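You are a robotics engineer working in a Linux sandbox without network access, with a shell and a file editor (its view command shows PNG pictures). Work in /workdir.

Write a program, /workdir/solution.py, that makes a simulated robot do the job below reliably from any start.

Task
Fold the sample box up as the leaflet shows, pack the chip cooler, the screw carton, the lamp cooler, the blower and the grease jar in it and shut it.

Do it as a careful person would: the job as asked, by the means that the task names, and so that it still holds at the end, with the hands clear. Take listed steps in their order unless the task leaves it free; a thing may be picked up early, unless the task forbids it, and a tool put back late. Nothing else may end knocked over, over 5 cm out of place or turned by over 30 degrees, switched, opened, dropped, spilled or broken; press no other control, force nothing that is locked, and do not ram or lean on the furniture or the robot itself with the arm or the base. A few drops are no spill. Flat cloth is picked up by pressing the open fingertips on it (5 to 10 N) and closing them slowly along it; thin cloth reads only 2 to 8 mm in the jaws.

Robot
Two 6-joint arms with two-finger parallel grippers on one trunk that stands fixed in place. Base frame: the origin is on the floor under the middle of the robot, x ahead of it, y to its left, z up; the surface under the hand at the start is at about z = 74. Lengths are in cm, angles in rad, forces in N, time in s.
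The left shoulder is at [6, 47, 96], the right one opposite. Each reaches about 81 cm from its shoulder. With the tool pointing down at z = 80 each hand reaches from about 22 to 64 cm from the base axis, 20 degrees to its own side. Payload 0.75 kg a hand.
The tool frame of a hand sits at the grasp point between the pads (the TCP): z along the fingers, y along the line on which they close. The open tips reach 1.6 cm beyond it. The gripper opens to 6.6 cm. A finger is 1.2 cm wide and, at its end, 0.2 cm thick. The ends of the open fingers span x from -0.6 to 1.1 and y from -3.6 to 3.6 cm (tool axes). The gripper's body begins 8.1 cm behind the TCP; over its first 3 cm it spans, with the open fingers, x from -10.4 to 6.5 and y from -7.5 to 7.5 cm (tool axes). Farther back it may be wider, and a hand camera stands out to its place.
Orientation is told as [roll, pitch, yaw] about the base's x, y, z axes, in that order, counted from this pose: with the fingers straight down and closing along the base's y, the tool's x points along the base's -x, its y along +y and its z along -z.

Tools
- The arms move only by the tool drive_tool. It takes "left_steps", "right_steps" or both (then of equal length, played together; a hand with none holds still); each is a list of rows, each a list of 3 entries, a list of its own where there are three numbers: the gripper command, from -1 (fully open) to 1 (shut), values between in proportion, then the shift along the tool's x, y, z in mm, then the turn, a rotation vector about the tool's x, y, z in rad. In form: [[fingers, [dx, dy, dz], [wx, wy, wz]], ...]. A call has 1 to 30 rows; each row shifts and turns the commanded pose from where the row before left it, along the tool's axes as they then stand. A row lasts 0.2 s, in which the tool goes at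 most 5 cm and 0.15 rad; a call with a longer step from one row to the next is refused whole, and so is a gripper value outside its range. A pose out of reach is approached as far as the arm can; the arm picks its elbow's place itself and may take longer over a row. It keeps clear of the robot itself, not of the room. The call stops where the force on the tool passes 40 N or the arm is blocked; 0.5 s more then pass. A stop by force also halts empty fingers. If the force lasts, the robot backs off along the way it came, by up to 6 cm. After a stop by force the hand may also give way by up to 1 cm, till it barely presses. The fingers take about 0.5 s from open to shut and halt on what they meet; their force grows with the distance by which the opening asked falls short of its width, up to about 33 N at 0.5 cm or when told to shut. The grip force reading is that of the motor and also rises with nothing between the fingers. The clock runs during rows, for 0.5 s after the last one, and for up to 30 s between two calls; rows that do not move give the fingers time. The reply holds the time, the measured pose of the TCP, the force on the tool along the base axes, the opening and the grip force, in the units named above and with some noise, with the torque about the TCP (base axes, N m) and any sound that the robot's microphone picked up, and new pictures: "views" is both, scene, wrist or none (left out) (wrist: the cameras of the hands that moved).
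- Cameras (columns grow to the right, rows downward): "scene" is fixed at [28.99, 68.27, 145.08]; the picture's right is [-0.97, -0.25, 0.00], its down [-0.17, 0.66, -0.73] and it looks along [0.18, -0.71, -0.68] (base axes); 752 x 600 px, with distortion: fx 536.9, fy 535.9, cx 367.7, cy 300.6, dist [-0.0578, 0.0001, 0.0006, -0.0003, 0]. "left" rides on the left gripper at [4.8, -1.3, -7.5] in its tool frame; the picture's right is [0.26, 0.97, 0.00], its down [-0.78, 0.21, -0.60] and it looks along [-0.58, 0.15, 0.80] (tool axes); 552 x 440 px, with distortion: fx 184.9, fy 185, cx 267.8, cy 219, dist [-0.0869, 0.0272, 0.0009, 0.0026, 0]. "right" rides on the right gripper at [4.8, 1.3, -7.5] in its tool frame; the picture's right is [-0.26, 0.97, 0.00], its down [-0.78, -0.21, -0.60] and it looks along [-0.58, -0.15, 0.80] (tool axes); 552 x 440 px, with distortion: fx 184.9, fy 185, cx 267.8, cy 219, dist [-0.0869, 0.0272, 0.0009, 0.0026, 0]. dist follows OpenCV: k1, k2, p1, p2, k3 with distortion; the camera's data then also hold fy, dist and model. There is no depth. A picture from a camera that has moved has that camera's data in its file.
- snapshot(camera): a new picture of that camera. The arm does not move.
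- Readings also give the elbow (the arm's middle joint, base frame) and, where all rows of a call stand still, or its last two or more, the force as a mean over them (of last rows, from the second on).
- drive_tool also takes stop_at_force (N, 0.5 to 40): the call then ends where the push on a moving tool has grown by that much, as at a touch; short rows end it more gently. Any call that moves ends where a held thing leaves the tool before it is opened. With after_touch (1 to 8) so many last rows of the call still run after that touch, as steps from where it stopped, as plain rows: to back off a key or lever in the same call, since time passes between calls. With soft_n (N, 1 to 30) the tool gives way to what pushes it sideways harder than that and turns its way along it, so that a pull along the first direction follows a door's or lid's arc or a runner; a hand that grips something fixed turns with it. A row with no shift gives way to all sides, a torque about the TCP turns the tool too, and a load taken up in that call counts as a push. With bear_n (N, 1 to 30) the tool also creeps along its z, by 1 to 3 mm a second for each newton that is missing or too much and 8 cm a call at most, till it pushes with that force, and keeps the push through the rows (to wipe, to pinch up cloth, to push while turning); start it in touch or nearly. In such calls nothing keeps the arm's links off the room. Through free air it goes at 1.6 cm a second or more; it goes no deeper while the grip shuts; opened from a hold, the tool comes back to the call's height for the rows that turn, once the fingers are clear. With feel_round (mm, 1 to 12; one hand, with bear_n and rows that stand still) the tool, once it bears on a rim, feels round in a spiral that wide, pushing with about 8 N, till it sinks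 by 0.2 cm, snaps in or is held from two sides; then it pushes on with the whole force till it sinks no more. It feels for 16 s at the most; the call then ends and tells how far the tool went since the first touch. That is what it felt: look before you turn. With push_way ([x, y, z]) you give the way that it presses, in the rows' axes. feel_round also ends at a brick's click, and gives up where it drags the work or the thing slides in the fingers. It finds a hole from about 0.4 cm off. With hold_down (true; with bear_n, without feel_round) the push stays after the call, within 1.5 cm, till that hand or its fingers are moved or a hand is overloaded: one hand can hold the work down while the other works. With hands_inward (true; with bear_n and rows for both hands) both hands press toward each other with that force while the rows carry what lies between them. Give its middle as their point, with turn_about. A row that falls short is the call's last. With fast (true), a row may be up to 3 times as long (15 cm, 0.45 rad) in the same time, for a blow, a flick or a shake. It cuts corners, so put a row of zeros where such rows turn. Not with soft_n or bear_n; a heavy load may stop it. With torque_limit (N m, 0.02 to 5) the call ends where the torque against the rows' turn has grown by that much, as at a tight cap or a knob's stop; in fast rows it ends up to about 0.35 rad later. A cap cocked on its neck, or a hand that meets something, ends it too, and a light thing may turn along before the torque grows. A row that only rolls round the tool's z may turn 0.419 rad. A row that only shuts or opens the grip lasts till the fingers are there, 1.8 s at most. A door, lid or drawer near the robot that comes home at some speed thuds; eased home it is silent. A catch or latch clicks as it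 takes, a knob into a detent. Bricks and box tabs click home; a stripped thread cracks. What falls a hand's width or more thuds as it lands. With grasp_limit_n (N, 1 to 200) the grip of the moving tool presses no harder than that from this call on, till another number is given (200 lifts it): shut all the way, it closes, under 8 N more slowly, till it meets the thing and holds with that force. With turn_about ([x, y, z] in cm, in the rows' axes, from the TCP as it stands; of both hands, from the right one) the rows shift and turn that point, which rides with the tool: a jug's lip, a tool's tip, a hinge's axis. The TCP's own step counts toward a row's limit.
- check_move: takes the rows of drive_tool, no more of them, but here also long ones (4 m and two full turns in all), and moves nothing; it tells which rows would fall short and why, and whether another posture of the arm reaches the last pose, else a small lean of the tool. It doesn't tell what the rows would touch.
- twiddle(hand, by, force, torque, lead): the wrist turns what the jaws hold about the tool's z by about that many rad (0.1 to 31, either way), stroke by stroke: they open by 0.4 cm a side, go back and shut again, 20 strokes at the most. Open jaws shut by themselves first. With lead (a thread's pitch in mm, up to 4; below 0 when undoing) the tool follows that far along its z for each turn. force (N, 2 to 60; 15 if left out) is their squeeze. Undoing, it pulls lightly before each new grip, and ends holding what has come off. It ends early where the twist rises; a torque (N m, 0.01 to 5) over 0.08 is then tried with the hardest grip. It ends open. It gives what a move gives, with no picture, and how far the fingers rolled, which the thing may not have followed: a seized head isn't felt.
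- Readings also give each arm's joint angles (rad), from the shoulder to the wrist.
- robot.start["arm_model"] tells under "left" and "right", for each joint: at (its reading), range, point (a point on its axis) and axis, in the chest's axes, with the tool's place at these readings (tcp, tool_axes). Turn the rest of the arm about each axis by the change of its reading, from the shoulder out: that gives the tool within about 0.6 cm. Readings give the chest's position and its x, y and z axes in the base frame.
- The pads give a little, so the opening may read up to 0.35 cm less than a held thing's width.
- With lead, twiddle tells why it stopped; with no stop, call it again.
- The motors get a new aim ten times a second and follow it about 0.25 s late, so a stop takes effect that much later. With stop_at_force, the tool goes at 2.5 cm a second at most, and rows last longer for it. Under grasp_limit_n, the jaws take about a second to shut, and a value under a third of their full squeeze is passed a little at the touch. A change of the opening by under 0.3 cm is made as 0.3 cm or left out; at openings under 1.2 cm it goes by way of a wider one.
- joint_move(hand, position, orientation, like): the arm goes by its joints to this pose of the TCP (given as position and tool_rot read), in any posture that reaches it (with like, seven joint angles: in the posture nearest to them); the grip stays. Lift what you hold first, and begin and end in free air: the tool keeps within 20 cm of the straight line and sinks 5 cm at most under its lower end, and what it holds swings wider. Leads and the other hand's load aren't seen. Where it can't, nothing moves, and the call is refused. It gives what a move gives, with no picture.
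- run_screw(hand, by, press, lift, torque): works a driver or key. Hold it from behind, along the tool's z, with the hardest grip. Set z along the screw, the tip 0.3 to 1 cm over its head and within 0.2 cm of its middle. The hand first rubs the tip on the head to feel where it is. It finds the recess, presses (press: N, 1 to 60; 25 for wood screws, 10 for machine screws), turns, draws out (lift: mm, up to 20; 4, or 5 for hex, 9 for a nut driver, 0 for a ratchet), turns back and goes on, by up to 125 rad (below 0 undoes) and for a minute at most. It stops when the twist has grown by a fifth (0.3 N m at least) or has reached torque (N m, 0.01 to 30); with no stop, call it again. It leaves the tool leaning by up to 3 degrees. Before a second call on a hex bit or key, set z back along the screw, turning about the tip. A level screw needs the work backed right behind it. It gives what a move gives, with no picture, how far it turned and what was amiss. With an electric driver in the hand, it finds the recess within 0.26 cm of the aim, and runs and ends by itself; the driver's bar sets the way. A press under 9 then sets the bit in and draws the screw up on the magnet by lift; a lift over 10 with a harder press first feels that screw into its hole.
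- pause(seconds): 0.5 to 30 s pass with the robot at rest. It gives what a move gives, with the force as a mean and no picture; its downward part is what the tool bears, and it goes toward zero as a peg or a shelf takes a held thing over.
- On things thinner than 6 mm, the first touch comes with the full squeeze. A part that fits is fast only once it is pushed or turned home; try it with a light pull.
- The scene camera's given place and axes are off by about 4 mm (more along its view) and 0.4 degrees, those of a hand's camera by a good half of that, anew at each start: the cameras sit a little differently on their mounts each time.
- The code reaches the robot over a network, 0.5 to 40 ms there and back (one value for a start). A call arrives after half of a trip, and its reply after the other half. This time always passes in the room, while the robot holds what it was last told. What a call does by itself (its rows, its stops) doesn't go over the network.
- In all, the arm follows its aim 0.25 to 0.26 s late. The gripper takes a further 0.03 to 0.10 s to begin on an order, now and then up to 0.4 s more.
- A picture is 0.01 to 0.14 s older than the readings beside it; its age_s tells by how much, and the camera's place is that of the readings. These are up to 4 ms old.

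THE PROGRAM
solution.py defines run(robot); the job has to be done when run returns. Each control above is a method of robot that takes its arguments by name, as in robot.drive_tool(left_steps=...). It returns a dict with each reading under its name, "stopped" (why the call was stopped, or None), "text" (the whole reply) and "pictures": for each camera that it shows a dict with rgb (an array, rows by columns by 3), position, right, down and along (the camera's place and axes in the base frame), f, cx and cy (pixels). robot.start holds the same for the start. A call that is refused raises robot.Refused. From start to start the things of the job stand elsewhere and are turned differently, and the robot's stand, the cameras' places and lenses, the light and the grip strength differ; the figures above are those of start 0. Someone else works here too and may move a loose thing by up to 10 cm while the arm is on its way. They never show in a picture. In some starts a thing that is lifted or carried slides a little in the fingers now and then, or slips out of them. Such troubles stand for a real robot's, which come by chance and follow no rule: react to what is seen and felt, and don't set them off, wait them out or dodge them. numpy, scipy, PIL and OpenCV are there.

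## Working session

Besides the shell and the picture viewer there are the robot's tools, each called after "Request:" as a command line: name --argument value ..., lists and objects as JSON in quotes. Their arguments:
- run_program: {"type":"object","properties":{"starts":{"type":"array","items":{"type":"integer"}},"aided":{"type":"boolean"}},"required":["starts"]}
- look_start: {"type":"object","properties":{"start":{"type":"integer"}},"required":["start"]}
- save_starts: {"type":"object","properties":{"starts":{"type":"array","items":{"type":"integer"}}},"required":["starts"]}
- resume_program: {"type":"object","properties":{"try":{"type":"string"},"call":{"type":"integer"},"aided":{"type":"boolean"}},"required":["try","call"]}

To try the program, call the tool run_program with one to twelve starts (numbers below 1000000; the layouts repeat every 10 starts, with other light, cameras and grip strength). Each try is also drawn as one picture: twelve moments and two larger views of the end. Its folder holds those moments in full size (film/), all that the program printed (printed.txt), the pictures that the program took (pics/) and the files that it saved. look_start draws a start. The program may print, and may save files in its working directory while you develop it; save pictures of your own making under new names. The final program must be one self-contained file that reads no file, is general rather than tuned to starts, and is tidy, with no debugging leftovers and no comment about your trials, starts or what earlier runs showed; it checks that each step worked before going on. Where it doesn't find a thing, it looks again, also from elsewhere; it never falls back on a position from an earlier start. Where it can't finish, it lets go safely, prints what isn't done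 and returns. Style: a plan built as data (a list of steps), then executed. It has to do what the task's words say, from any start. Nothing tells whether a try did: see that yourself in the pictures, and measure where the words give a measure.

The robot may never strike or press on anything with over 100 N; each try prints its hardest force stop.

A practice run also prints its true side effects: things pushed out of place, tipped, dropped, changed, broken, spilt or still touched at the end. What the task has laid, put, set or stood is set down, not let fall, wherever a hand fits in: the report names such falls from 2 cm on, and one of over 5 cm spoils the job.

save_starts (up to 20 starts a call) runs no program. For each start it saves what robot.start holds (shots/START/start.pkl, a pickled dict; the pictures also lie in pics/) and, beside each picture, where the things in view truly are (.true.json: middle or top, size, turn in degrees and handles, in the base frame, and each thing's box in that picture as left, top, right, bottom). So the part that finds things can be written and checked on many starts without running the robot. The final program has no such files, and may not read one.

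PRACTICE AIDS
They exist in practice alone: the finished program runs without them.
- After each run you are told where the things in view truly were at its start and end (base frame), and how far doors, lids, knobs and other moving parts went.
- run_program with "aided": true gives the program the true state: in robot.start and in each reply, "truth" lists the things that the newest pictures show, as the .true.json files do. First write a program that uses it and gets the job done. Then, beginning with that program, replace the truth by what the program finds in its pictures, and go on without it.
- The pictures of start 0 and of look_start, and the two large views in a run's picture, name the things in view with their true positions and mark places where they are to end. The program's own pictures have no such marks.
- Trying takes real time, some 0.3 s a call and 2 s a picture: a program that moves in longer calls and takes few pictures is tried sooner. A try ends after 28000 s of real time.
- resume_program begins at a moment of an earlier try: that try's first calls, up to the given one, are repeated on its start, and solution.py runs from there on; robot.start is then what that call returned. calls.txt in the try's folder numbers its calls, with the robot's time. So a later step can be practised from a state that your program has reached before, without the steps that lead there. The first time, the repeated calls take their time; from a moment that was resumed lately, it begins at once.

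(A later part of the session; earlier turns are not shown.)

```bash
cd /workdir/dev; ls; wc -l *.py; cat plan.py; cat mk.py
```

```text
an13.py
an14.py
an15.py
an16.py
an17.py
an18.py
arm.py
base.py
cam.py
dbg.py
dry.py
fold.py
goods.py
hold.py
job.py
kin.py
l
lid.py
mk.py
model.py
mont.py
n
off.py
old
pack.py
parts.bak
parts.txt
plan.py
room.py
see.py
show.py
shut.py
sm
track.py
walls.py
     9 an13.py
    13 an14.py
    15 an15.py
     7 an16.py
    10 an17.py
    17 an18.py
   195 arm.py
    82 base.py
    29 cam.py
    72 dbg.py
    19 dry.py
   164 fold.py
    87 goods.py
   132 hold.py
   153 job.py
    63 kin.py
   113 lid.py
    13 mk.py
    96 model.py
    13 mont.py
    29 off.py
   101 pack.py
    36 plan.py
   112 room.py
   150 see.py
     6 show.py
    75 shut.py
   154 track.py
   186 walls.py
  2151 total
class Job(Closer):
    def release(s):
        s.unhold(s.right)
        s.park(s.left)


CREASE, NEAR, FAR = (41, 9, -22), (44, 21, 4), (39, 21, 2)
ENDS, FRONT, SEAT, LID = (40, 10, 0), (39, 4, -5), (42, 1, -15), (41, -1, 0)
PLAN = [
    ('survey',),
    ('find_goods',),
    ('take_blank', (CREASE, NEAR)),
    ('crease_far', CREASE),
    ('turn_side', 'near', NEAR, FAR),
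    ('lift_far', 36, FAR),
    ('turn_side', 'far', FAR),
    ('move_box', ENDS),
    ('fold_ears', 'front', 88),
    ('fold_ears', 'back', 88),
    ('set_upright', 'far'),
    ('raise_front', FRONT),
    ('roll_front',),
    ('seat_front', SEAT),
    ('raise_lid', LID),
    ('fold_flap', 'near_wing', 84),
    ('fold_flap', 'far_wing', 84),
    ('fold_flap', 'tuck', 45),
    ('release',),
    ('pack', 'chip cooler'),
    ('pack', 'screw carton'),
    ('pack', 'lamp cooler'),
    ('pack', 'blower'),
    ('pack', 'grease jar'),
    ('lower_lid',),
    ('tuck_in',),
]
#!/usr/bin/env python3
"""mk.py [until] [run step] [-v]: builds the dev solution, optionally resuming from a checkpoint"""
import sys,pickle,base64,zlib,glob,os
os.chdir(os.path.dirname(os.path.abspath(__file__)))
a=[x for x in sys.argv[1:] if x!='-v']; blob=None
if len(a)>1:
    d=glob.glob(f'../runs/{a[1]}*')[0]; raw=open(f'{d}/ck{a[2]}.pkl','rb').read(); t=pickle.loads(raw)['time']; blob=base64.b64encode(zlib.compress(raw)).decode()
    c=[l.split() for l in open(d+'/calls.txt') if l[0].isdigit()]
    print('resume',os.path.basename(d),[' '.join(l) for l in c if abs(float(l[1])-t)<.06],t)
parts=[f for f in open('parts.txt').read().split()]
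src='\n\n'.join(open(p+'.py').read() for p in parts+['dbg'])
open('../solution.py','w').write(src+f"\nUNTIL={a[0] if a else 99}\nVERBOSE={'-v' in sys.argv}\nBLOB={blob!r}\n")
compile(open('../solution.py').read(),'s','exec')
```

```bash
cd /workdir/dev; cat base.py kin.py model.py arm.py
```

```text
import math
import re
from collections import namedtuple
import numpy as np
import cv2
from scipy.ndimage import map_coordinates
from scipy.optimize import least_squares
from scipy.spatial.distance import cdist
from scipy.spatial.transform import Rotation as Rot

R0 = np.diag([-1.0, 1.0, -1.0])
HANDS = ('left', 'right')
rad = math.radians


def unit(v):
    v = np.asarray(v, float)
    return v / np.linalg.norm(v)


def rotv(v):
    return Rot.from_rotvec(np.asarray(v, float)).as_matrix()


def logr(R):
    return Rot.from_matrix(R).as_rotvec()


def pose(R, p):
    T = np.eye(4)
    T[:3, :3] = R
    T[:3, 3] = p
    return T


def inv(T):
    return pose(T[:3, :3].T, -T[:3, :3].T @ T[:3, 3])


def xf(T, p):
    return np.asarray(p, float) @ T[:3, :3].T + T[:3, 3]


def frame(z, y):
    z = unit(z)
    y = np.asarray(y, float)
    y = unit(y - z * (y @ z))
    return np.column_stack([np.cross(y, z), y, z])


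def read_pose(r, h):
    return pose(Rot.from_euler('xyz', r[h + '_tool_rot']).as_matrix() @ R0, r[h + '_position'])


def blend(A, B, t):
    return pose(A[:3, :3] @ rotv(t * logr(A[:3, :3].T @ B[:3, :3])), A[:3, 3] * (1 - t) + B[:3, 3] * t)


def row(g, A, B):
    D = inv(A) @ B
    return [float(g), [float(v) for v in D[:3, 3] * 10], [float(v) for v in logr(D[:3, :3])]]


def nudge(x):
    """A small pose from six numbers: rotation vector, then shift."""
    return pose(rotv(x[:3]), x[3:])


def unnudge(T):
    return np.r_[logr(T[:3, :3]), T[:3, 3]]


def moved(T, shift):
    return pose(T[:3, :3], T[:3, 3] + shift)


def raised(T, h):
    return moved(T, [0, 0, h])


def backed(T, d):
    return T @ pose(np.eye(3), [0, 0, -d])
def rz(a):
    c, s = math.cos(a), math.sin(a)
    return np.array([[c, -s, 0], [s, c, 0], [0, 0, 1.0]])


def ry(a):
    c, s = math.cos(a), math.sin(a)
    return np.array([[c, 0, s], [0, 1.0, 0], [-s, 0, c]])


def wrap(a):
    return (a + math.pi) % (2 * math.pi) - math.pi


class Chain:
    """Kinematics of one arm: waist, shoulder, elbow, forearm roll, wrist pitch, wrist roll."""
    CRANK = 0.196

    def __init__(s, start, hand):
        m = start['arm_model'][hand]
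        P = np.array(m['point'])
        s.S = P[1] + [0, 0, round(start['chest position'][2], 1)]
        s.L = [np.linalg.norm(P[3] - P[1]), np.linalg.norm(P[5] - P[3]), np.linalg.norm(np.array(m['tcp']) - P[5])]
        k = math.copysign(1, m['axis'][0][2])
        s.sign = np.array([k, 1, 1, k, 1, k])
        s.range = np.sort(np.delete(np.array(m['range']), 2, 0) * s.sign[:, None], 1)

    def read(s, angles):
        return np.delete(np.array(angles), 2) * s.sign

    def links(s, q):
        Z = rz(q[0])
        E = s.S + Z @ ry(q[1] + s.CRANK)[:, 2] * s.L[0]
        F = Z @ ry(q[1] + q[2])
        W = E + F[:, 2] * s.L[1]
        G = F @ rz(q[3])
        R = G @ ry(q[4]) @ rz(q[5])
        return E, W, pose(R, W + R[:, 2] * s.L[2]), np.array([[0, 0, 1], Z[:, 1], Z[:, 1], F[:, 2], G[:, 1], R[:, 2]])

    def fk(s, q):
        return s.links(q)[2]

    def jacobian(s, q):
        E, W, T, A = s.links(q)
        return np.vstack([np.cross(A, T[:3, 3] - np.array([s.S, s.S, E, W, W, W])).T, A.T])

    def ik(s, T, near=None):
        """Joint angles for a tool pose, and by how much (cm) it lies beyond the arm's reach."""
        w = T[:3, 3] - T[:3, 2] * s.L[2] - s.S
        az, r, d = math.atan2(w[1], w[0]), math.hypot(w[0], w[1]), np.linalg.norm(w)
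        over = d - (s.L[0] + s.L[1])
        d = min(d, s.L[0] + s.L[1] - 1e-3)
        a = math.atan2(r, w[2])
        a1 = a - math.acos(np.clip((s.L[0] ** 2 + d * d - s.L[1] ** 2) / (2 * s.L[0] * d), -1, 1))
        a2 = a + math.acos(np.clip((s.L[1] ** 2 + d * d - s.L[0] ** 2) / (2 * s.L[1] * d), -1, 1))
        M = (rz(az) @ ry(a2)).T @ T[:3, :3]
        p, r1, r2 = math.acos(np.clip(M[2, 2], -1, 1)), math.atan2(M[1, 2], M[0, 2]), math.atan2(M[2, 1], -M[2, 0])
        q = np.array([az, a1 - s.CRANK, a2 - a1 + s.CRANK, r1, p, r2])
        if near is not None:
            alt = q * [1, 1, 1, 1, -1, 1] + [0, 0, 0, math.pi, 0, math.pi]
            both = [near + wrap(c - near) for c in (q, alt)]
            q = min(both, key=lambda c: np.abs(c - near).sum())
        return q, over
TABLE = 74.0
CARD = 0.28
HX, HY, WALL = 10.15, 8.65, 5.12


def mirrored(pts):
    return [(-x, y) for x, y in pts]


def whole(pts):
    return pts + mirrored(pts)[::-1]


SIDE = [(HX, -8.33), (15.27, -8.33), (15.27, 8.33), (HX, 8.33)]
EAR = [(10.45, 8.33), (15.08, 8.33), (15.08, 12.4), (14.2, 14.2), (10.45, 14.2)]
FRONT_EAR = [(10.45, -8.33), (15.08, -8.33), (15.08, -12.5), (14.2, -14.35), (10.45, -14.35)]
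WING = [(9.65, 14.35), (10.9, 14.7), (12.2, 15.8), (13.97, 19.0), (13.97, 27.7), (9.65, 29.48)]
# name: (parent, a point on the crease, the way the panel runs from it, outline on the flat blank)
PANELS = {
    'base': (None, None, None, whole([(HX, -HY), (HX, HY)])),
    'near': ('base', (-HX, 0), (-1, 0), mirrored(SIDE)),
    'far': ('base', (HX, 0), (1, 0), SIDE),
    'near_front': ('near', (0, -8.33), (0, -1), mirrored(FRONT_EAR)),
    'far_front': ('far', (0, -8.33), (0, -1), FRONT_EAR),
    'near_back': ('near', (0, 8.33), (0, 1), mirrored(EAR)),
    'far_back': ('far', (0, 8.33), (0, 1), EAR),
    'front': ('base', (0, -HY), (0, -1), whole([(10.22, -13.77), (10.22, -HY)])),
    'rim': ('front', (0, -13.77), (0, -1), whole([(9.9, -14.44), (9.9, -13.77)])),
    'inner': ('rim', (0, -14.44), (0, -1), whole([(9.75, -19.42), (9.75, -14.44)])),
    'back': ('base', (0, HY), (0, 1), whole([(HX, HY), (HX, 13.77)])),
    'lid': ('back', (0, 13.77), (0, 1), whole([(9.65, 13.77), (9.65, 30.05)])),
    'near_wing': ('lid', (-9.65, 0), (-1, 0), mirrored(WING)),
    'far_wing': ('lid', (9.65, 0), (1, 0), WING),
    'tuck': ('lid', (0, 30.05), (0, 1), whole([(9.15, 30.05), (8.0, 34.35)])),
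}
NAMES = list(PANELS)
IX = {n: i for i, n in enumerate(NAMES)}
SLOT = [(3.8, -8.2), (7.4, -8.2), (7.4, -7.78), (3.8, -7.78)]


def outline(name):
    P = np.array(PANELS[name][3], float)
    Q = np.roll(P, -1, 0)
    return P if np.sum(P[:, 0] * Q[:, 1] - P[:, 1] * Q[:, 0]) > 0 else P[::-1]


OUTLINES = [outline(n) for n in NAMES]


def panel_frames(B, q):
    """Where each panel's flat coordinates lie, for base pose B and crease angles q (degrees)."""
    F = [B]
    for i, n in enumerate(NAMES[1:], 1):
        parent, p, d, _ = PANELS[n]
        a = rad(q[i])
        c, s = math.cos(a), math.sin(a)
        u, w = np.array([d[0], d[1], 0.0]), np.array([0, 0, 1.0])
        R = np.eye(3) + (c - 1) * (np.outer(u, u) + np.outer(w, w)) + s * (np.outer(w, u) - np.outer(u, w))
        p = np.array([p[0], p[1], 0.0])
        F.append(F[IX[parent]] @ pose(R, p - R @ p))
    return np.array(F)


def edge_samples(gap=0.6):
    """Points on the cut edges (kind 0) and creases (kind 1): panel, x, y, outward x, y, kind."""
    out = []
    for i, P in enumerate(OUTLINES):
        for a, b in zip(P, np.roll(P, -1, 0)):
            L = np.linalg.norm(b - a)
            t = (b - a) / L
            n = np.array([t[1], -t[0]])
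            k = max(1, int(L / gap))
            for f in (np.arange(k) + 0.5) / k:
                p = a + f * (b - a)
                other = [j for j, Q in enumerate(OUTLINES) if j != i and within(Q, (p + 0.03 * n)[None])[0]]
                if NAMES[i] == 'inner' and n[1] < -0.9 and 3.95 < abs(p[0]) < 7.3:
                    p = p + 0.3 * n
                out.append([i, *p, *n, other[0] if other else -1])
    for sx in (1, -1):
        for x in np.arange(4.05, 7.2, 0.5):
            out += [[0, sx * x, SLOT[0][1], 0, 1, -1], [0, sx * x, SLOT[2][1], 0, -1, -1]]
        out += [[0, sx * SLOT[0][0], -7.97, sx, 0, -1], [0, sx * SLOT[1][0], -7.97, -sx, 0, -1]]
    return np.array(out)


def within(P, pts, margin=0.0):
    E = np.roll(P, -1, 0) - P
    N = np.c_[E[:, 1], -E[:, 0]] / np.linalg.norm(E, axis=1)[:, None]
    return np.all(pts @ N.T - np.sum(N * P, 1) < margin, axis=1)


EDGES = edge_samples()


def box_pose(x, y, yaw):
    return pose(rotv([0, 0, rad(yaw)]), [x, y, TABLE + CARD / 2])
TIP = np.array([0.38, 0.0, 1.6])
OPEN = 6.6


def grip(width):
    return float(np.clip(1 - 2 * width / OPEN, -1, 1))


class Arm:
    """One arm: follows paths given for its true pose, allowing for sag, friction and calibration."""
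    SAG = np.array([0, 5.1, 2.4, 2.4, 2.8, 0]) * 1e-3
    DRAG = np.array([2.7, 6.8, 2.5, 4.0, 3.5, 3.0]) * 1e-3
    STIFF = np.array([167.0, 250, 240, 67, 170, 20])
    LOAD_DRAG = np.array([0, 2.7, 2.8, 0, 2.0, 0]) * 1e-3

    def __init__(s, start, hand):
        s.hand, s.chain = hand, Chain(start, hand)
        s.side = 1 if s.chain.S[1] > 0 else -1
        s.offsets, s.shift, s.mount = np.zeros(6), np.zeros(3), np.eye(4)
        s.width, s.push, s.finger = OPEN, np.zeros(3), 0
        s.bias, s.unsure = np.zeros((2, 6)), True
        s.update(start)
        s.cmd, s.q_aim, s.way = s.read.copy(), s.q.copy(), np.zeros(6)

    def update(s, r):
        s.read = read_pose(r, s.hand)
        s.q = s.chain.ik(s.read, s.chain.read(r[s.hand + '_joint angles']))[0]
        s.gap, s.force = r[s.hand + '_grip_width'], np.array(r[s.hand + '_force'])

    def true(s, q):
        T = s.chain.fk(q + s.offsets)
        T[:3, 3] += s.shift
        return T

    def joints(s, T, near):
        q, over = s.chain.ik(pose(T[:3, :3], T[:3, 3] - s.shift), near)
        return q - s.offsets, over

    @property
    def now(s):
        return s.true(s.q)

    @property
    def aim(s):
        return s.true(s.q_aim)

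    def weight(s, q):
        E, W, T, A = s.chain.links(q)
        u, f, z = (E - s.chain.S) / s.chain.L[0], (W - E) / s.chain.L[1], T[:3, 2] - 0.4 * T[:3, 0]
        arms = np.array([z, 3.7 * u + 2.1 * f + z, 2.1 * f + z, z, z, z])
        return np.sum(A * np.cross(arms, [0, 0, -1.0]), 1)

    def lag(s, q, way):
        g = s.weight(q)
        learnt = s.bias[0] * (1 + way) / 2 + s.bias[1] * (1 - way) / 2
        return s.SAG * g - way * (s.DRAG + s.LOAD_DRAG * np.abs(g)) + learnt

    def give(s, q, F, gap):
        """How far the joints give under a force at the fingertip that touches."""
        J, tip = s.chain.jacobian(q), s.chain.fk(q)[:3, :3] @ (TIP + [0, s.finger * gap / 2, 0])
        return (J[:3].T @ F + J[3:].T @ np.cross(tip, F)) / 100 / s.STIFF

    def pressing(s, T, F):
        """The pose to aim at so that the shut fingertips, held up at T, press with force F."""
        q = s.joints(T, None)[0]
        return s.true(q + s.give(q, np.array(F, float), 0))

    def rows(s, poses, widths, pushes):
        out, at = [], s.q_aim
        for T, w, F in zip(poses, widths, pushes):
            q, _ = s.joints(T, s.q_aim)
            moved = np.abs(q - at) > 0.0015
            s.way = np.where(moved, np.sign(q - at), s.way)
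            at = np.where(moved, q, at)
            relief = 1 - np.array([0, 0.5, 0, 0, 0, 0]) * min(1.0, -F[2] / 12)
            C = s.chain.fk(q - s.lag(q, s.way * relief) + s.give(q, F, w or s.gap))
            out.append((grip(w), C))
            s.q_aim, s.width, s.push = q, w, F
        return out

    def learn(s):
        miss = np.clip(s.q - s.q_aim, -0.012, 0.012)
        s.bias[0] += 0.15 * miss * (s.way > 0) * [1, 1, 1, 0, 1, 0]
        s.bias[1] += 0.15 * miss * (s.way < 0) * [1, 1, 1, 0, 1, 0]


def span(A, B, speed, turn=None):
    """Rows needed from A to B at this speed (cm a row)."""
    D = inv(A) @ B
    return max(np.linalg.norm(D[:3, 3]) / speed, np.linalg.norm(logr(D[:3, :3])) / (turn or min(0.11, 0.08 * speed)))


class Rig:
    def __init__(s, robot):
        s.robot, s.last = robot, robot.start
        s.arms = {h: Arm(robot.start, h) for h in HANDS}
        s.left, s.right = s.arms['left'], s.arms['right']
        s.clicks = 0

    def move(s, paths, speed=2.0, width=None, push=None, free=False, views=None, rest=0, laden=False, **options):
        """Takes one or both hands through their lists of poses (of equal length) together."""
        paths = {a: [a.aim] + list(p if isinstance(p, list) else [p]) for a, p in paths.items()}
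        count, times = len(next(iter(paths.values()))), []
        for k in range(count - 1):
            n = max(1, math.ceil(max(span(p[k], p[k + 1], speed) for p in paths.values()) - 1e-6))
            times += [(k, (i + 1) / n) for i in range(n)]
        goals, shares = {}, np.minimum(1, np.arange(1, len(times) + rest + 1) / len(times))
        times += times[-1:] * rest
        for a, p in paths.items():
            w = [a.width] + list(width) if np.ndim(width) else [a.width if width is None else width] * count
            F = np.asarray((push or {}).get(a, a.push), float)
            goals[a] = a.rows([blend(p[k], p[k + 1], t) for k, t in times], [w[k] + t * (w[k + 1] - w[k]) for k, t in times],
                              [a.push + t * (F - a.push) for t in shares])
        r = s.play(goals, views, laden, options)
        if free and not r['stopped']:
            for a in paths:
                a.learn()
        return r

    def play(s, goals, views, laden, options):
        """Sends each hand's (grip, commanded pose) goals as rows; only a laden hand heeds a thing leaving its jaws."""
        done, total = 0, len(next(iter(goals.values())))
        for call in range(total + 3):
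            steps, at, index = {a: [] for a in goals}, {a: a.cmd for a in goals}, []
            for k in range(done, total):
                n = math.ceil(max(span(at[a], g[k][1], 4.9, 0.147) for a, g in goals.items()) + 1e-9)
                if len(index) + n > 30:
                    break
                for a, g in goals.items():
                    way = [blend(at[a], g[k][1], i / n) for i in range(n + 1)]
                    steps[a] += [row(g[k][0], A, B) for A, B in zip(way, way[1:])]
                    at[a] = way[-1]
                index += [k] * n
            done, idle = index[-1] + 1, {a: a.read for a in s.arms.values() if a not in goals}
            r = s.take(s.robot.drive_tool(**{a.hand + '_steps': rows for a, rows in steps.items()}, **options,
                                          **({'views': views} if views and done == total else {})))
            short = [a for a in goals if any(k.startswith(a.hand + ' hand out of reach') for k in r)]
            for a in goals:
                a.cmd, a.unsure = (a.read.copy(), True) if r['stopped'] else (at[a], a.unsure)
            for a in idle if r['stopped'] else ():
                s.renew(a, idle[a])
            if r['stopped'] and 'left the tool' in r['stopped'] and not laden:
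                done = index[int(re.search(r'row (\d+)', r['stopped'])[1]) - 1]
            elif r['stopped'] or short:
                for a in goals:
                    a.q_aim, a.way, a.push, a.width = a.q.copy(), np.zeros(6), np.zeros(3), a.gap
                for a in short:
                    s.settle(a)
                return dict(r, stopped=r['stopped'] or 'out of reach')
            if done == total:
                break
        return r

    def insist(s, arm, limit, rounds=2):
        """Pushes harder, up to a limit, while a load keeps the fingertips from their aim; returns how far off they stay."""
        for k in range(rounds + 1):
            miss = xf(arm.aim, TIP) - xf(arm.now, TIP)
            if np.linalg.norm(miss) < 0.25 or k == rounds:
                return np.linalg.norm(miss)
            yields = np.array([xf(arm.true(arm.q + arm.give(arm.q, F, 0)), TIP) - xf(arm.now, TIP) for F in np.eye(3)]).T
            F = arm.push + np.linalg.solve(yields, miss)
            s.move({arm: arm.aim}, push={arm: F * min(1, limit / np.linalg.norm(F))}, rest=1)

    def renew(s, a, measured):
        """Gives an idle hand its commanded pose back, which a stop of the other hand has set to the measured one."""
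        way = [blend(measured, a.cmd, t) for t in np.linspace(0, 1, 4)]
        r = s.take(s.robot.drive_tool(**{a.hand + '_steps': [row(grip(a.width), A, B) for A, B in zip(way, way[1:])]}))
        if r['stopped']:
            a.cmd, a.unsure = a.read.copy(), True

    def settle(s, a):
        """Pins down the commanded pose, which the readings only trail."""
        e = Rot.from_matrix(a.read[:3, :3] @ R0).as_euler('xyz')
        a.cmd = a.read.copy()
        try:
            s.take(s.robot.joint_move(hand=a.hand, position=[float(v) for v in a.cmd[:3, 3]], orientation=[float(v) for v in e]))
        except s.robot.Refused:
            return
        a.q_aim, a.way, a.push, a.unsure = a.q.copy(), np.zeros(6), np.zeros(3), False

    def take(s, r):
        s.last = r
        for a in s.arms.values():
            a.update(r)
        s.clicks += r.get('heard', '').count('click')
        return r


def tip_pose(R, p, tip=TIP):
    return pose(R, np.asarray(p, float) - R @ tip)


def lean(az, tilt):
    az, tilt = rad(az), rad(tilt)
    return np.array([math.sin(tilt) * math.cos(az), math.sin(tilt) * math.sin(az), -math.cos(tilt)])
```

```bash
cd /workdir/dev; cat room.py job.py hold.py
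```

```text
STAND_X, STAND_Z, LEAFLET_X = 18.3, 83.3, 66.0


def hand_boxes(side):
    """The hand behind its fingers as boxes in the tool frame: rail, camera, drive housing, wrist."""
    return np.array([[[-2.5, -7.5, -9.5], [2.0, 7.5, -7.0]],
                     [[2.0, -1.4 * side - 1, -9.0], [6.4, -1.4 * side + 1, -6.8]],
                     [[-11.5, -2.3, -12.5], [-2.0, 2.3, -8.5]],
                     [[-3.0, -3.2, -22.0], [3.0, 3.2, -9.5]]])


def hand_points(side):
    return np.array([lo + (hi - lo) * np.array(k) / 2 for lo, hi in hand_boxes(side) for k in np.ndindex(3, 3, 3)])


def body_gap(T, side, P):
    """How far points stay from the hand's body; below zero they are inside it."""
    Q = xf(inv(T), P)[:, None]
    lo, hi = hand_boxes(side).transpose(1, 0, 2)
    out = np.maximum(lo - Q, Q - hi)
    return (np.linalg.norm(np.maximum(out, 0), axis=2) + np.minimum(out.max(2), 0)).min()


def finger_gap(T, gap, P):
    """About how far points stay from the fingers; below zero they are inside one."""
    x, y, z = xf(inv(T), P).T
    back = 1.6 - z
    return np.max([-back, back - 9, gap / 2 - np.abs(y), 0.94 * (np.abs(y) - gap / 2 - np.minimum(0.2 + 0.36 * back, 2.4)),
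                   0.96 * (np.abs(x - 0.38) - np.minimum(0.53 + 0.3 * back, 2.5))], 0).min()


def panel_points(pitch=1.0):
    out = [np.c_[EDGES[:, :3]]]
    for i, P in enumerate(OUTLINES):
        G = np.stack(np.meshgrid(*[np.arange(a + pitch / 2, b, pitch) for a, b in zip(P.min(0), P.max(0))]), -1).reshape(-1, 2)
        G = G[within(P, G)]
        out.append(np.c_[np.full(len(G), i), G])
    return np.vstack(out)


SKIN = panel_points()


def skin(F, without=()):
    """Points all over the box for panel frames F, leaving out the named panels."""
    S = SKIN[~np.isin(SKIN[:, 0], [IX.get(n, -1) for n in without])]
    M = F[S[:, 0].astype(int)]
    return M[:, :3, 0] * S[:, 1:2] + M[:, :3, 1] * S[:, 2:3] + M[:, :3, 3]


def short_of(value, wanted, unit=1.0):
    return max(0.0, (wanted - value) / unit) ** 2


def strain(arm, T, things=None):
    """How awkward a pose is for an arm: about 1 for each limit that it comes near."""
    q, over = arm.joints(T, None)
    P = xf(T, hand_points(arm.side))
    cost = short_of(-over, 9, 3) + short_of(q[4], 0.4, 0.15) + short_of(1.9, q[4], 0.15) + short_of(1.1, q[1], 0.07)
    cost += short_of(2.7, abs(q[5]), 0.2) + short_of(1.6, abs(q[3]), 0.6) + short_of(room_gap(P), 2.5, 1)
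    if things is not None:
        cost += short_of(body_gap(T, arm.side, things), 2, 1)
    return cost


def effort(arm, poses, things=None):
    """The mean strain along a path, and much more where a wrist joint would have to pass its end."""
    turns = np.diff([arm.joints(T, None)[0] for T in poses], axis=0)
    return np.mean([strain(arm, T, things) for T in poses]) + 20 * np.any(np.abs(turns) > 3.0)


def room_gap(P):
    """How far points stay from the table, the robot's stand and the leaflet."""
    x, y, z = P.T
    leaflet = np.maximum(np.abs(y) - 23, 0.9 * (LEAFLET_X + 0.4 * (z - TABLE) - x))
    return np.min([z - TABLE, np.maximum(x - STAND_X, z - STAND_Z), leaflet])


def arm_line(arm, q):
    """Points along the forearm and the hand."""
    E, W, T, _ = arm.chain.links(q + arm.offsets)
    return np.vstack([np.linspace(E, W, 8), np.linspace(W, xf(T, [0, 0, -9]), 4)[1:]])


def crowding(arm, T, other, poses):
    """About 1 where an arm at this pose comes too near the other arm at any of its poses."""
    swept = np.vstack([np.vstack([xf(P, hand_points(other.side)), arm_line(other, other.joints(P, None)[0])]) for P in poses])
    return short_of(body_gap(T, arm.side, swept), 5, 1.5) + short_of(cdist(arm_line(arm, arm.joints(T, None)[0]), swept).min(), 10, 2)


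def clearance(arm, q, gap, things, other):
    """The least distance of an arm from the room, the given points and the other arm."""
    T, line = arm.true(q), arm_line(arm, q)
    P = xf(T, np.vstack([hand_points(arm.side), [[0.38, y * gap / 2, 1.6] for y in (-1, 1)]]))
    Q = np.vstack([xf(other.aim, hand_points(other.side)), other.aim[:3, 3]])
    far = arm_line(other, other.q_aim)
    return min(room_gap(P), body_gap(T, arm.side, things), finger_gap(T, gap, things), cdist(line[:8], things).min() - 4,
               body_gap(T, arm.side, Q) - 2, body_gap(T, arm.side, far) - 5, cdist(line, far).min() - 10)


def crease(F, name, at):
    """Frame on a crease: x runs out along the flat flap, z is the normal of the panel it hangs on."""
    parent, p, d, _ = PANELS[name]
    return F[IX[parent]] @ pose(rz(math.atan2(d[1], d[0])), (p[0], at, 0) if d[0] else (at, p[1], 0))


def astride(H, u, w, lean, gap, flip, finger=-1, slant=0):
    """Tool pose with the jaws across a crease, leaning inward, the inner (-1) or outer (1) fingertip at (u, w)."""
    R = ry(-rad(lean)) @ rotv([rad(slant), 0, 0]) @ frame([0, 0, -1], [flip, 0, 0])
    w += 0.55 * abs(math.sin(rad(slant)))
    w += 0.2 * max(0.0, -finger * math.sin(rad(lean)))
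    return H @ tip_pose(R, [u, 0, w], TIP + [0, finger * flip * gap / 2, 0])
class Failed(Exception):
    pass


class Bench:
    """The robot at its table: getting about, calibrating and keeping track of the box."""

    def __init__(s, robot):
        s.rig = Rig(robot)
        s.left, s.right = s.rig.left, s.rig.right
        s.box, s.scene, s.goods = None, None, {}

    def other(s, arm):
        return s.right if arm is s.left else s.left

    def things(s, without=()):
        """Points on the box and the loose things, without the named panels and things."""
        box = [skin(s.box.frames(), without)] if s.box else []
        return np.vstack([[[0, 0, 0]]] + box + [good_points(n, place) for n, place in s.goods.items() if n not in without])

    def go(s, arm, goal, width=None, margin=1.5, **options):
        """Takes a hand to a pose through free air, by way of higher poses where the direct way isn't clear."""
        if arm.unsure:
            s.rig.settle(arm)
        things, start, best = s.things(), arm.aim, (-np.inf, None)
        gaps = {arm.width, arm.width if width is None else width}
        inward = unit(arm.chain.S - start[:3, 3]) * [1, 1, 0]
        for h, back in ((0, 0), (5, 0), (10, 0), (16, 0), (10, 10), (20, 12)):
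            via = [pose(T[:3, :3], raised(T, h)[:3, 3] + back * inward) for T in (start, goal)] if h else []
            q = [arm.q_aim] + [arm.joints(T, None)[0] for T in via + [goal]]
            path = []
            for a, b in zip(q, q[1:]):
                n = 1 + int(span(arm.true(a), arm.true(b), 3.0) + 2 * np.abs(b - a).max())
                path += list(np.linspace(a, b, n + 1)[1:])
            room = [min(clearance(arm, c, g, things, s.other(arm)) for g in gaps) for c in path]
            worth = min(room) - min(margin, room[-1] - 0.1, clearance(arm, q[0], arm.width, things, s.other(arm)) - 0.1)
            if worth > best[0]:
                best = worth, path
            if worth >= 0:
                break
        if best[0] < -0.5:
            note('tight way', round(best[0], 1))
        return s.rig.move({arm: [arm.true(c) for c in best[1]]}, **{'speed': 4.0, 'free': True, 'width': width, **options})

    def park(s, arm, **options):
        return s.go(arm, tip_pose(frame(lean(0, 0), [0, 1, 0]), [33, 44 * arm.side, 96]), **options)

    def view(s, camera):
        """A picture from a hand's camera or the scene's, placed as calibrated."""
        arm = s.rig.arms.get(camera)
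        view = View(s.rig.robot.snapshot(camera=camera)['pictures'][camera], arm)
        if arm:
            view.T = arm.now @ view.seat @ arm.mount
        elif s.scene is not None:
            view.T = s.scene
        return view

    def survey_poses(s, arm, count):
        """Easy poses over the blank that differ as much as may be in their joint angles."""
        rng, options = np.random.default_rng(1), []
        for p in rng.uniform([-12, 5 * arm.side - 13, 6, -180, 0, -180], [12, 5 * arm.side + 13 + 8 * (arm.side > 0), 12, 180, 40, 180], (700, 6)):
            T = tip_pose(frame(lean(p[3], p[4]), lean(p[5], 90)), xf(s.box.pose, p[:3]))
            ahead = units(xf(inv(T), xf(s.box.pose, FLAT)) - [4.8, 0, -7.5])
            if strain(arm, T) < 0.4 and np.sum((ahead[:, 2] > 0.6) & (ahead[:, 0] > -0.55)) > 80:
                options.append((T, arm.joints(T, None)[0] * [3, 3, 3, 1.5, 2, 1]))
        chosen = [options[0]]
        while len(chosen) < count:
            chosen.append(max(options, key=lambda o: min(np.linalg.norm(o[1] - c[1]) for c in chosen)))
        return [T for T, q in sorted(chosen, key=lambda o: o[1][5])]

    def survey(s):
        """Finds the flat blank and, by looking at it from many poses, how the arms differ from their readings."""
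        for arm in (s.left, s.right):
            s.park(arm, width=OPEN)
        for attempt in range(4):
            s.scene, s.box = None, None
            scene = s.view('scene')
            s.box = Box(find_blank(scene))
            first = sight_blank(scene, s.box.pose, 0.005)
            if not first:
                continue
            sights, fingers = [(scene, *first)], []
            for arm in (s.right, s.left):
                views = []
                for T in s.survey_poses(arm, 8):
                    s.go(arm, T, margin=3, rest=1)
                    views.append(s.view(arm.hand))
                    seen = sight_blank(views[-1], s.box.pose, 0.1)
                    sights += [(views[-1], *seen)] if seen else []
                fingers.append((views[0], sight_fingers(views)))
                s.park(arm)
            last = sight_blank(s.view('scene'), s.box.pose, 0.005)
            still = last and np.abs(xf(last[0] @ inv(first[0]), FLAT) - FLAT)[:, :2].max() < 0.4
            note('survey', [sum(v.arm is a for v, *_ in sights) for a in (s.left, s.right)], still)
            if still and all(sum(v.arm is a for v, *_ in sights) >= 5 for a in (s.left, s.right)):
                s.box = Box(calibrate([s.left, s.right], sights, fingers, s.box.state[:3]))
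                s.scene = s.box.pose @ first[0]
                return
        raise Failed('the flat box was not found')

    def look(s, *arms, slid=1.0):
        """Updates the box's place and angles from the scene's camera and those of the given hands."""
        sights = [Sight(s.view(c)) for c in ['scene'] + [a.hand for a in arms]]
        before, tries = (s.box.state.copy(), s.box.doubt.copy()), []
        for doubt, shift in [(slid, (0, 0))] + [(3.0, (x, y)) for x in (0, -6, 6) for y in (0, -6, 6)]:
            s.box.state, s.box.doubt = before[0].copy(), before[1].copy()
            s.box.state[:2] += shift
            count, share = s.box.fit(sights, doubt)
            tries.append((count, share, s.box.state, s.box.doubt))
            if slid <= 0.5 or (share > 0.6 and count > 120):
                break
        count, share, s.box.state, s.box.doubt = max(tries, key=lambda t: t[0])
        seen(s, sights, count, share, len(tries))
        return share

    def floor(s, spot):
        x, y, _ = xf(inv(s.box.pose), [*spot, TABLE])
        return TABLE + CARD * (abs(x) < HX and abs(y) < HY)

    def sight_goods(s, view, names=GOODS):
        """Takes over the places of the things that a picture shows well, and returns their names."""
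        found = []
        for name in names:
            (place, quality), period = find_good(view, name, s.floor), GOODS[name].period
            if quality > 0.7:
                before = s.goods.get(name, place)[3]
                place[3] = before + (period and (place[3] - before + period / 2) % period - period / 2)
                s.goods[name] = place
                found.append(name)
            spotted(s, view, name, place, quality)
        return found

    def search(s, name):
        """Looks for a thing whose place isn't known, first from where the hand is and then from other places."""
        arm = s.right
        for spot in [None, None] + [(44, -24), (*(s.box.state[:2] - [4, 6]),), (52, -28), (38, -30), (46, -14), (34, -14), (48, -40)]:
            if name in s.goods:
                return
            if spot is not None:
                azimuth = math.degrees(math.atan2(*(spot - arm.chain.S[:2])[::-1]))
                s.go(arm, tip_pose(frame(lean(azimuth, 15), lean(azimuth + 90, 90)), [*spot, TABLE + 15]), rest=1, width=OPEN)
            elif arm.width < OPEN:
                s.rig.move({arm: arm.aim}, width=OPEN, rest=2)
            for camera in ('right', 'scene'):
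                s.sight_goods(s.view(camera), [n for n in GOODS if n not in s.goods])
        if name not in s.goods:
            raise Failed(f'the {name} was not found')

    def find_goods(s):
        s.sight_goods(s.view('scene'))
        for name in GOODS:
            s.search(name)
        s.park(s.right)
FLIPS = (1, -1)
FLOOR = CARD / 2


def gap_for(width, angle, u, lean):
    """The opening at which jaws astride a crease hold its flap at this angle."""
    a, p = rad(angle), rad(lean)
    along, normal, closing = np.array([[math.cos(a), math.sin(a)], [math.sin(a), -math.cos(a)], [math.cos(p), math.sin(p)]])
    tip = np.array([u, FLOOR + 0.2 * max(0.0, closing[1])])
    if angle < 90 + lean:
        return (width * along + CARD / 2 * normal - tip) @ closing
    return (CARD / 2 - tip @ normal) / (closing @ normal)


def bend_for(rest):
    """How far a crease has to be bent so that it springs back to this angle."""
    return 15 + rest / 0.6


def rest_after(bend):
    return 0.6 * (bend - 15)


class Holder(Bench):
    """Holding the box down, and taking and moving it by a wall."""

    def slants(s, arm, at, tilts, turns=(-50, -25, 0, 25, 50), step=45):
        """Ways of pointing a hand at a place, from about the side of its shoulder."""
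        azimuth = math.degrees(math.atan2(*(at - arm.chain.S)[1::-1]))
        return [frame(lean(azimuth + turn, tilt), lean(azimuth + turn + roll, 90)) for tilt in tilts for turn in turns for roll in range(0, 360, step)]

    def press_pose(s, arm, options, work, things):
        """Which of these poses keeps shut fingers best clear of the things and of the other hand's poses, and its cost."""
        other = s.other(arm)
        swept = np.vstack([np.vstack([xf(T, hand_points(other.side)), arm_line(other, other.joints(T, None)[0])]) for T in work])

        def cost(T):
            return strain(arm, T, things) + short_of(body_gap(T, arm.side, swept), 6, 1.5) + short_of(finger_gap(T, 0, things), 1.2, 0.7) + \
                short_of(cdist(arm_line(arm, arm.joints(T, None)[0]), swept).min(), 10, 2) + 3 * (1 + T[2, 2])
        T = min(options, key=cost)
        note('press', arm.hand, round(cost(T), 1), 'tilt', round(math.degrees(math.acos(-T[2, 2]))), 'gap', round(body_gap(T, arm.side, things), 1))
        return T

    def press(s, arm, T, force=20):
        """Presses the card on the table with shut fingertips, at a pose that rides with the box."""
        T = inv(s.box.pose) @ T
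        s.go(arm, raised(s.box.pose @ T, 8), width=0, rest=1)
        s.look(arm)
        T = s.box.pose @ T
        T = raised(T, 0.5 * abs(T[2, 0]) + 0.2 * abs(T[2, 1]))
        s.rig.move({arm: raised(T, 1.0)}, free=True)
        s.rig.move({arm: T}, speed=0.4)
        s.rig.move({arm: [T] * 3}, push={arm: [0, 0, -force]})
        where(s, arm, 'held')

    def hold(s, arm, y, work):
        """Holds the box down by its floor, clear of the other hand's poses."""
        options = [tip_pose(R, p) for p in xf(s.box.pose, [[x, y, FLOOR] for x in (-2, 1)]) for R in s.slants(arm, p, (10, 22, 34))]
        s.press(arm, s.press_pose(arm, options, work, s.things(['base'])))

    def unhold(s, arm):
        if arm.push.any():
            s.rig.move({arm: [arm.aim] * 2}, push={arm: [0, 0, 0]})
            s.rig.move({arm: raised(arm.aim, 8)})

    def wall_grip(s, name, at, flip, slant, depth):
        """Tool pose with the jaws on either face of a wall that stands at an angle, slanting along it."""
        lean = np.clip(s.box[name] - 60, -25, 0)
        R = ry(-rad(lean)) @ rotv([rad(slant), 0, 0]) @ frame([0, 0, -1], [flip, 0, 0])
        return crease(s.box.frames(), name, at) @ tip_pose(R, ry(-rad(lean)) @ [-0.3 * (name == 'front'), 0, depth + 0.01 * abs(slant)])

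    def handles(s, *names):
        return [(n, at, flip, slant) for n in names if s.box[n] > 24 for at in (-4.5, -2, 0, 2, 4.5) for flip in FLIPS for slant in (-24, -12, 0, 12, 24)]

    def take_wall(s, arm, names, cost=lambda handle, T: 0.0, depth=1.9):
        """Pinches one of the named walls, in the way that costs least."""
        other, things = s.other(arm), s.things(names + ['rim', 'inner'] * ('front' in names))

        def total(handle):
            T = s.wall_grip(*handle, depth)
            return strain(arm, T, things) + crowding(arm, T, other, [other.aim]) + 0.02 * handle[1] ** 2 + (handle[3] / 30) ** 2 + cost(handle, T)
        best = min(s.handles(*names), key=total)
        note('take', best, round(total(best), 1))
        s.go(arm, backed(s.wall_grip(*best, depth), 7), width=OPEN, rest=1)
        s.look(arm)
        T = s.wall_grip(*best, depth)
        s.rig.move({arm: T}, speed=1.5)
        s.rig.move({arm: [T] * 6}, width=np.linspace(5.5, 0, 6), grasp_limit_n=200, rest=1)
        where(s, arm, 'took')
        if s.box[best[0]] < rest_after(65):
            s.box.expect(best[0], rest_after(65), 8)
        return best, T

    def leave_wall(s, arm):
        s.rig.move({arm: arm.aim}, width=5, grasp_limit_n=200, push={arm: [0, 0, 0]}, rest=1)
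        s.rig.move({arm: backed(arm.aim, 7)}, width=OPEN, rest=1)

    def moved_with_box(s, T, place):
        return box_pose(*place) @ inv(s.box.pose) @ T

    def drag(s, arm, place):
        """Draws the box, which this hand has pinched, over the table to a place."""
        goal = s.moved_with_box(arm.aim, place)
        s.rig.move({arm: [raised(arm.aim, 0.4), raised(goal, 0.4), goal]}, speed=2.0, rest=1)
        s.box.state[:3] = place
        s.box.state[:2] += arm.now[:2, 3] - goal[:2, 3]

    def tipped(s, T, angle):
        """Where a pose that rides with the box lies when the box is tipped about its far edge."""
        hinge = crease(s.box.frames(), 'far', 0)
        return hinge @ pose(ry(rad(angle)), [0, 0, 0]) @ inv(hinge) @ T

    def bent(s, name, T, angle):
        """Where a pose that rides with a side lies when that is bent further."""
        hinge = crease(s.box.frames(), name, 0)
        return hinge @ pose(ry(-rad(angle)), [0, 0, 0]) @ inv(hinge) @ T

    def carry(s, place, slack=(1.5, 1.5, 4)):
        """Takes the box by a standing side and draws it to a place."""
        arm = s.left
        for attempt in range(3 if s.handles('near', 'far') else 0):
            if (np.abs(s.box.state[:3] - place) < slack).all():
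                return True
            s.take_wall(arm, ['near', 'far'], lambda handle, T: 2 * effort(arm, [T, s.moved_with_box(T, place)]))
            s.drag(arm, place)
            s.leave_wall(arm)
            s.look(arm, slid=2.0)
        return (np.abs(s.box.state[:3] - place) < [3, 3, 6]).all()

    def move_box(s, place):
        if not s.carry(place):
            raise Failed('the box could not be moved to where the hands reach it')
```

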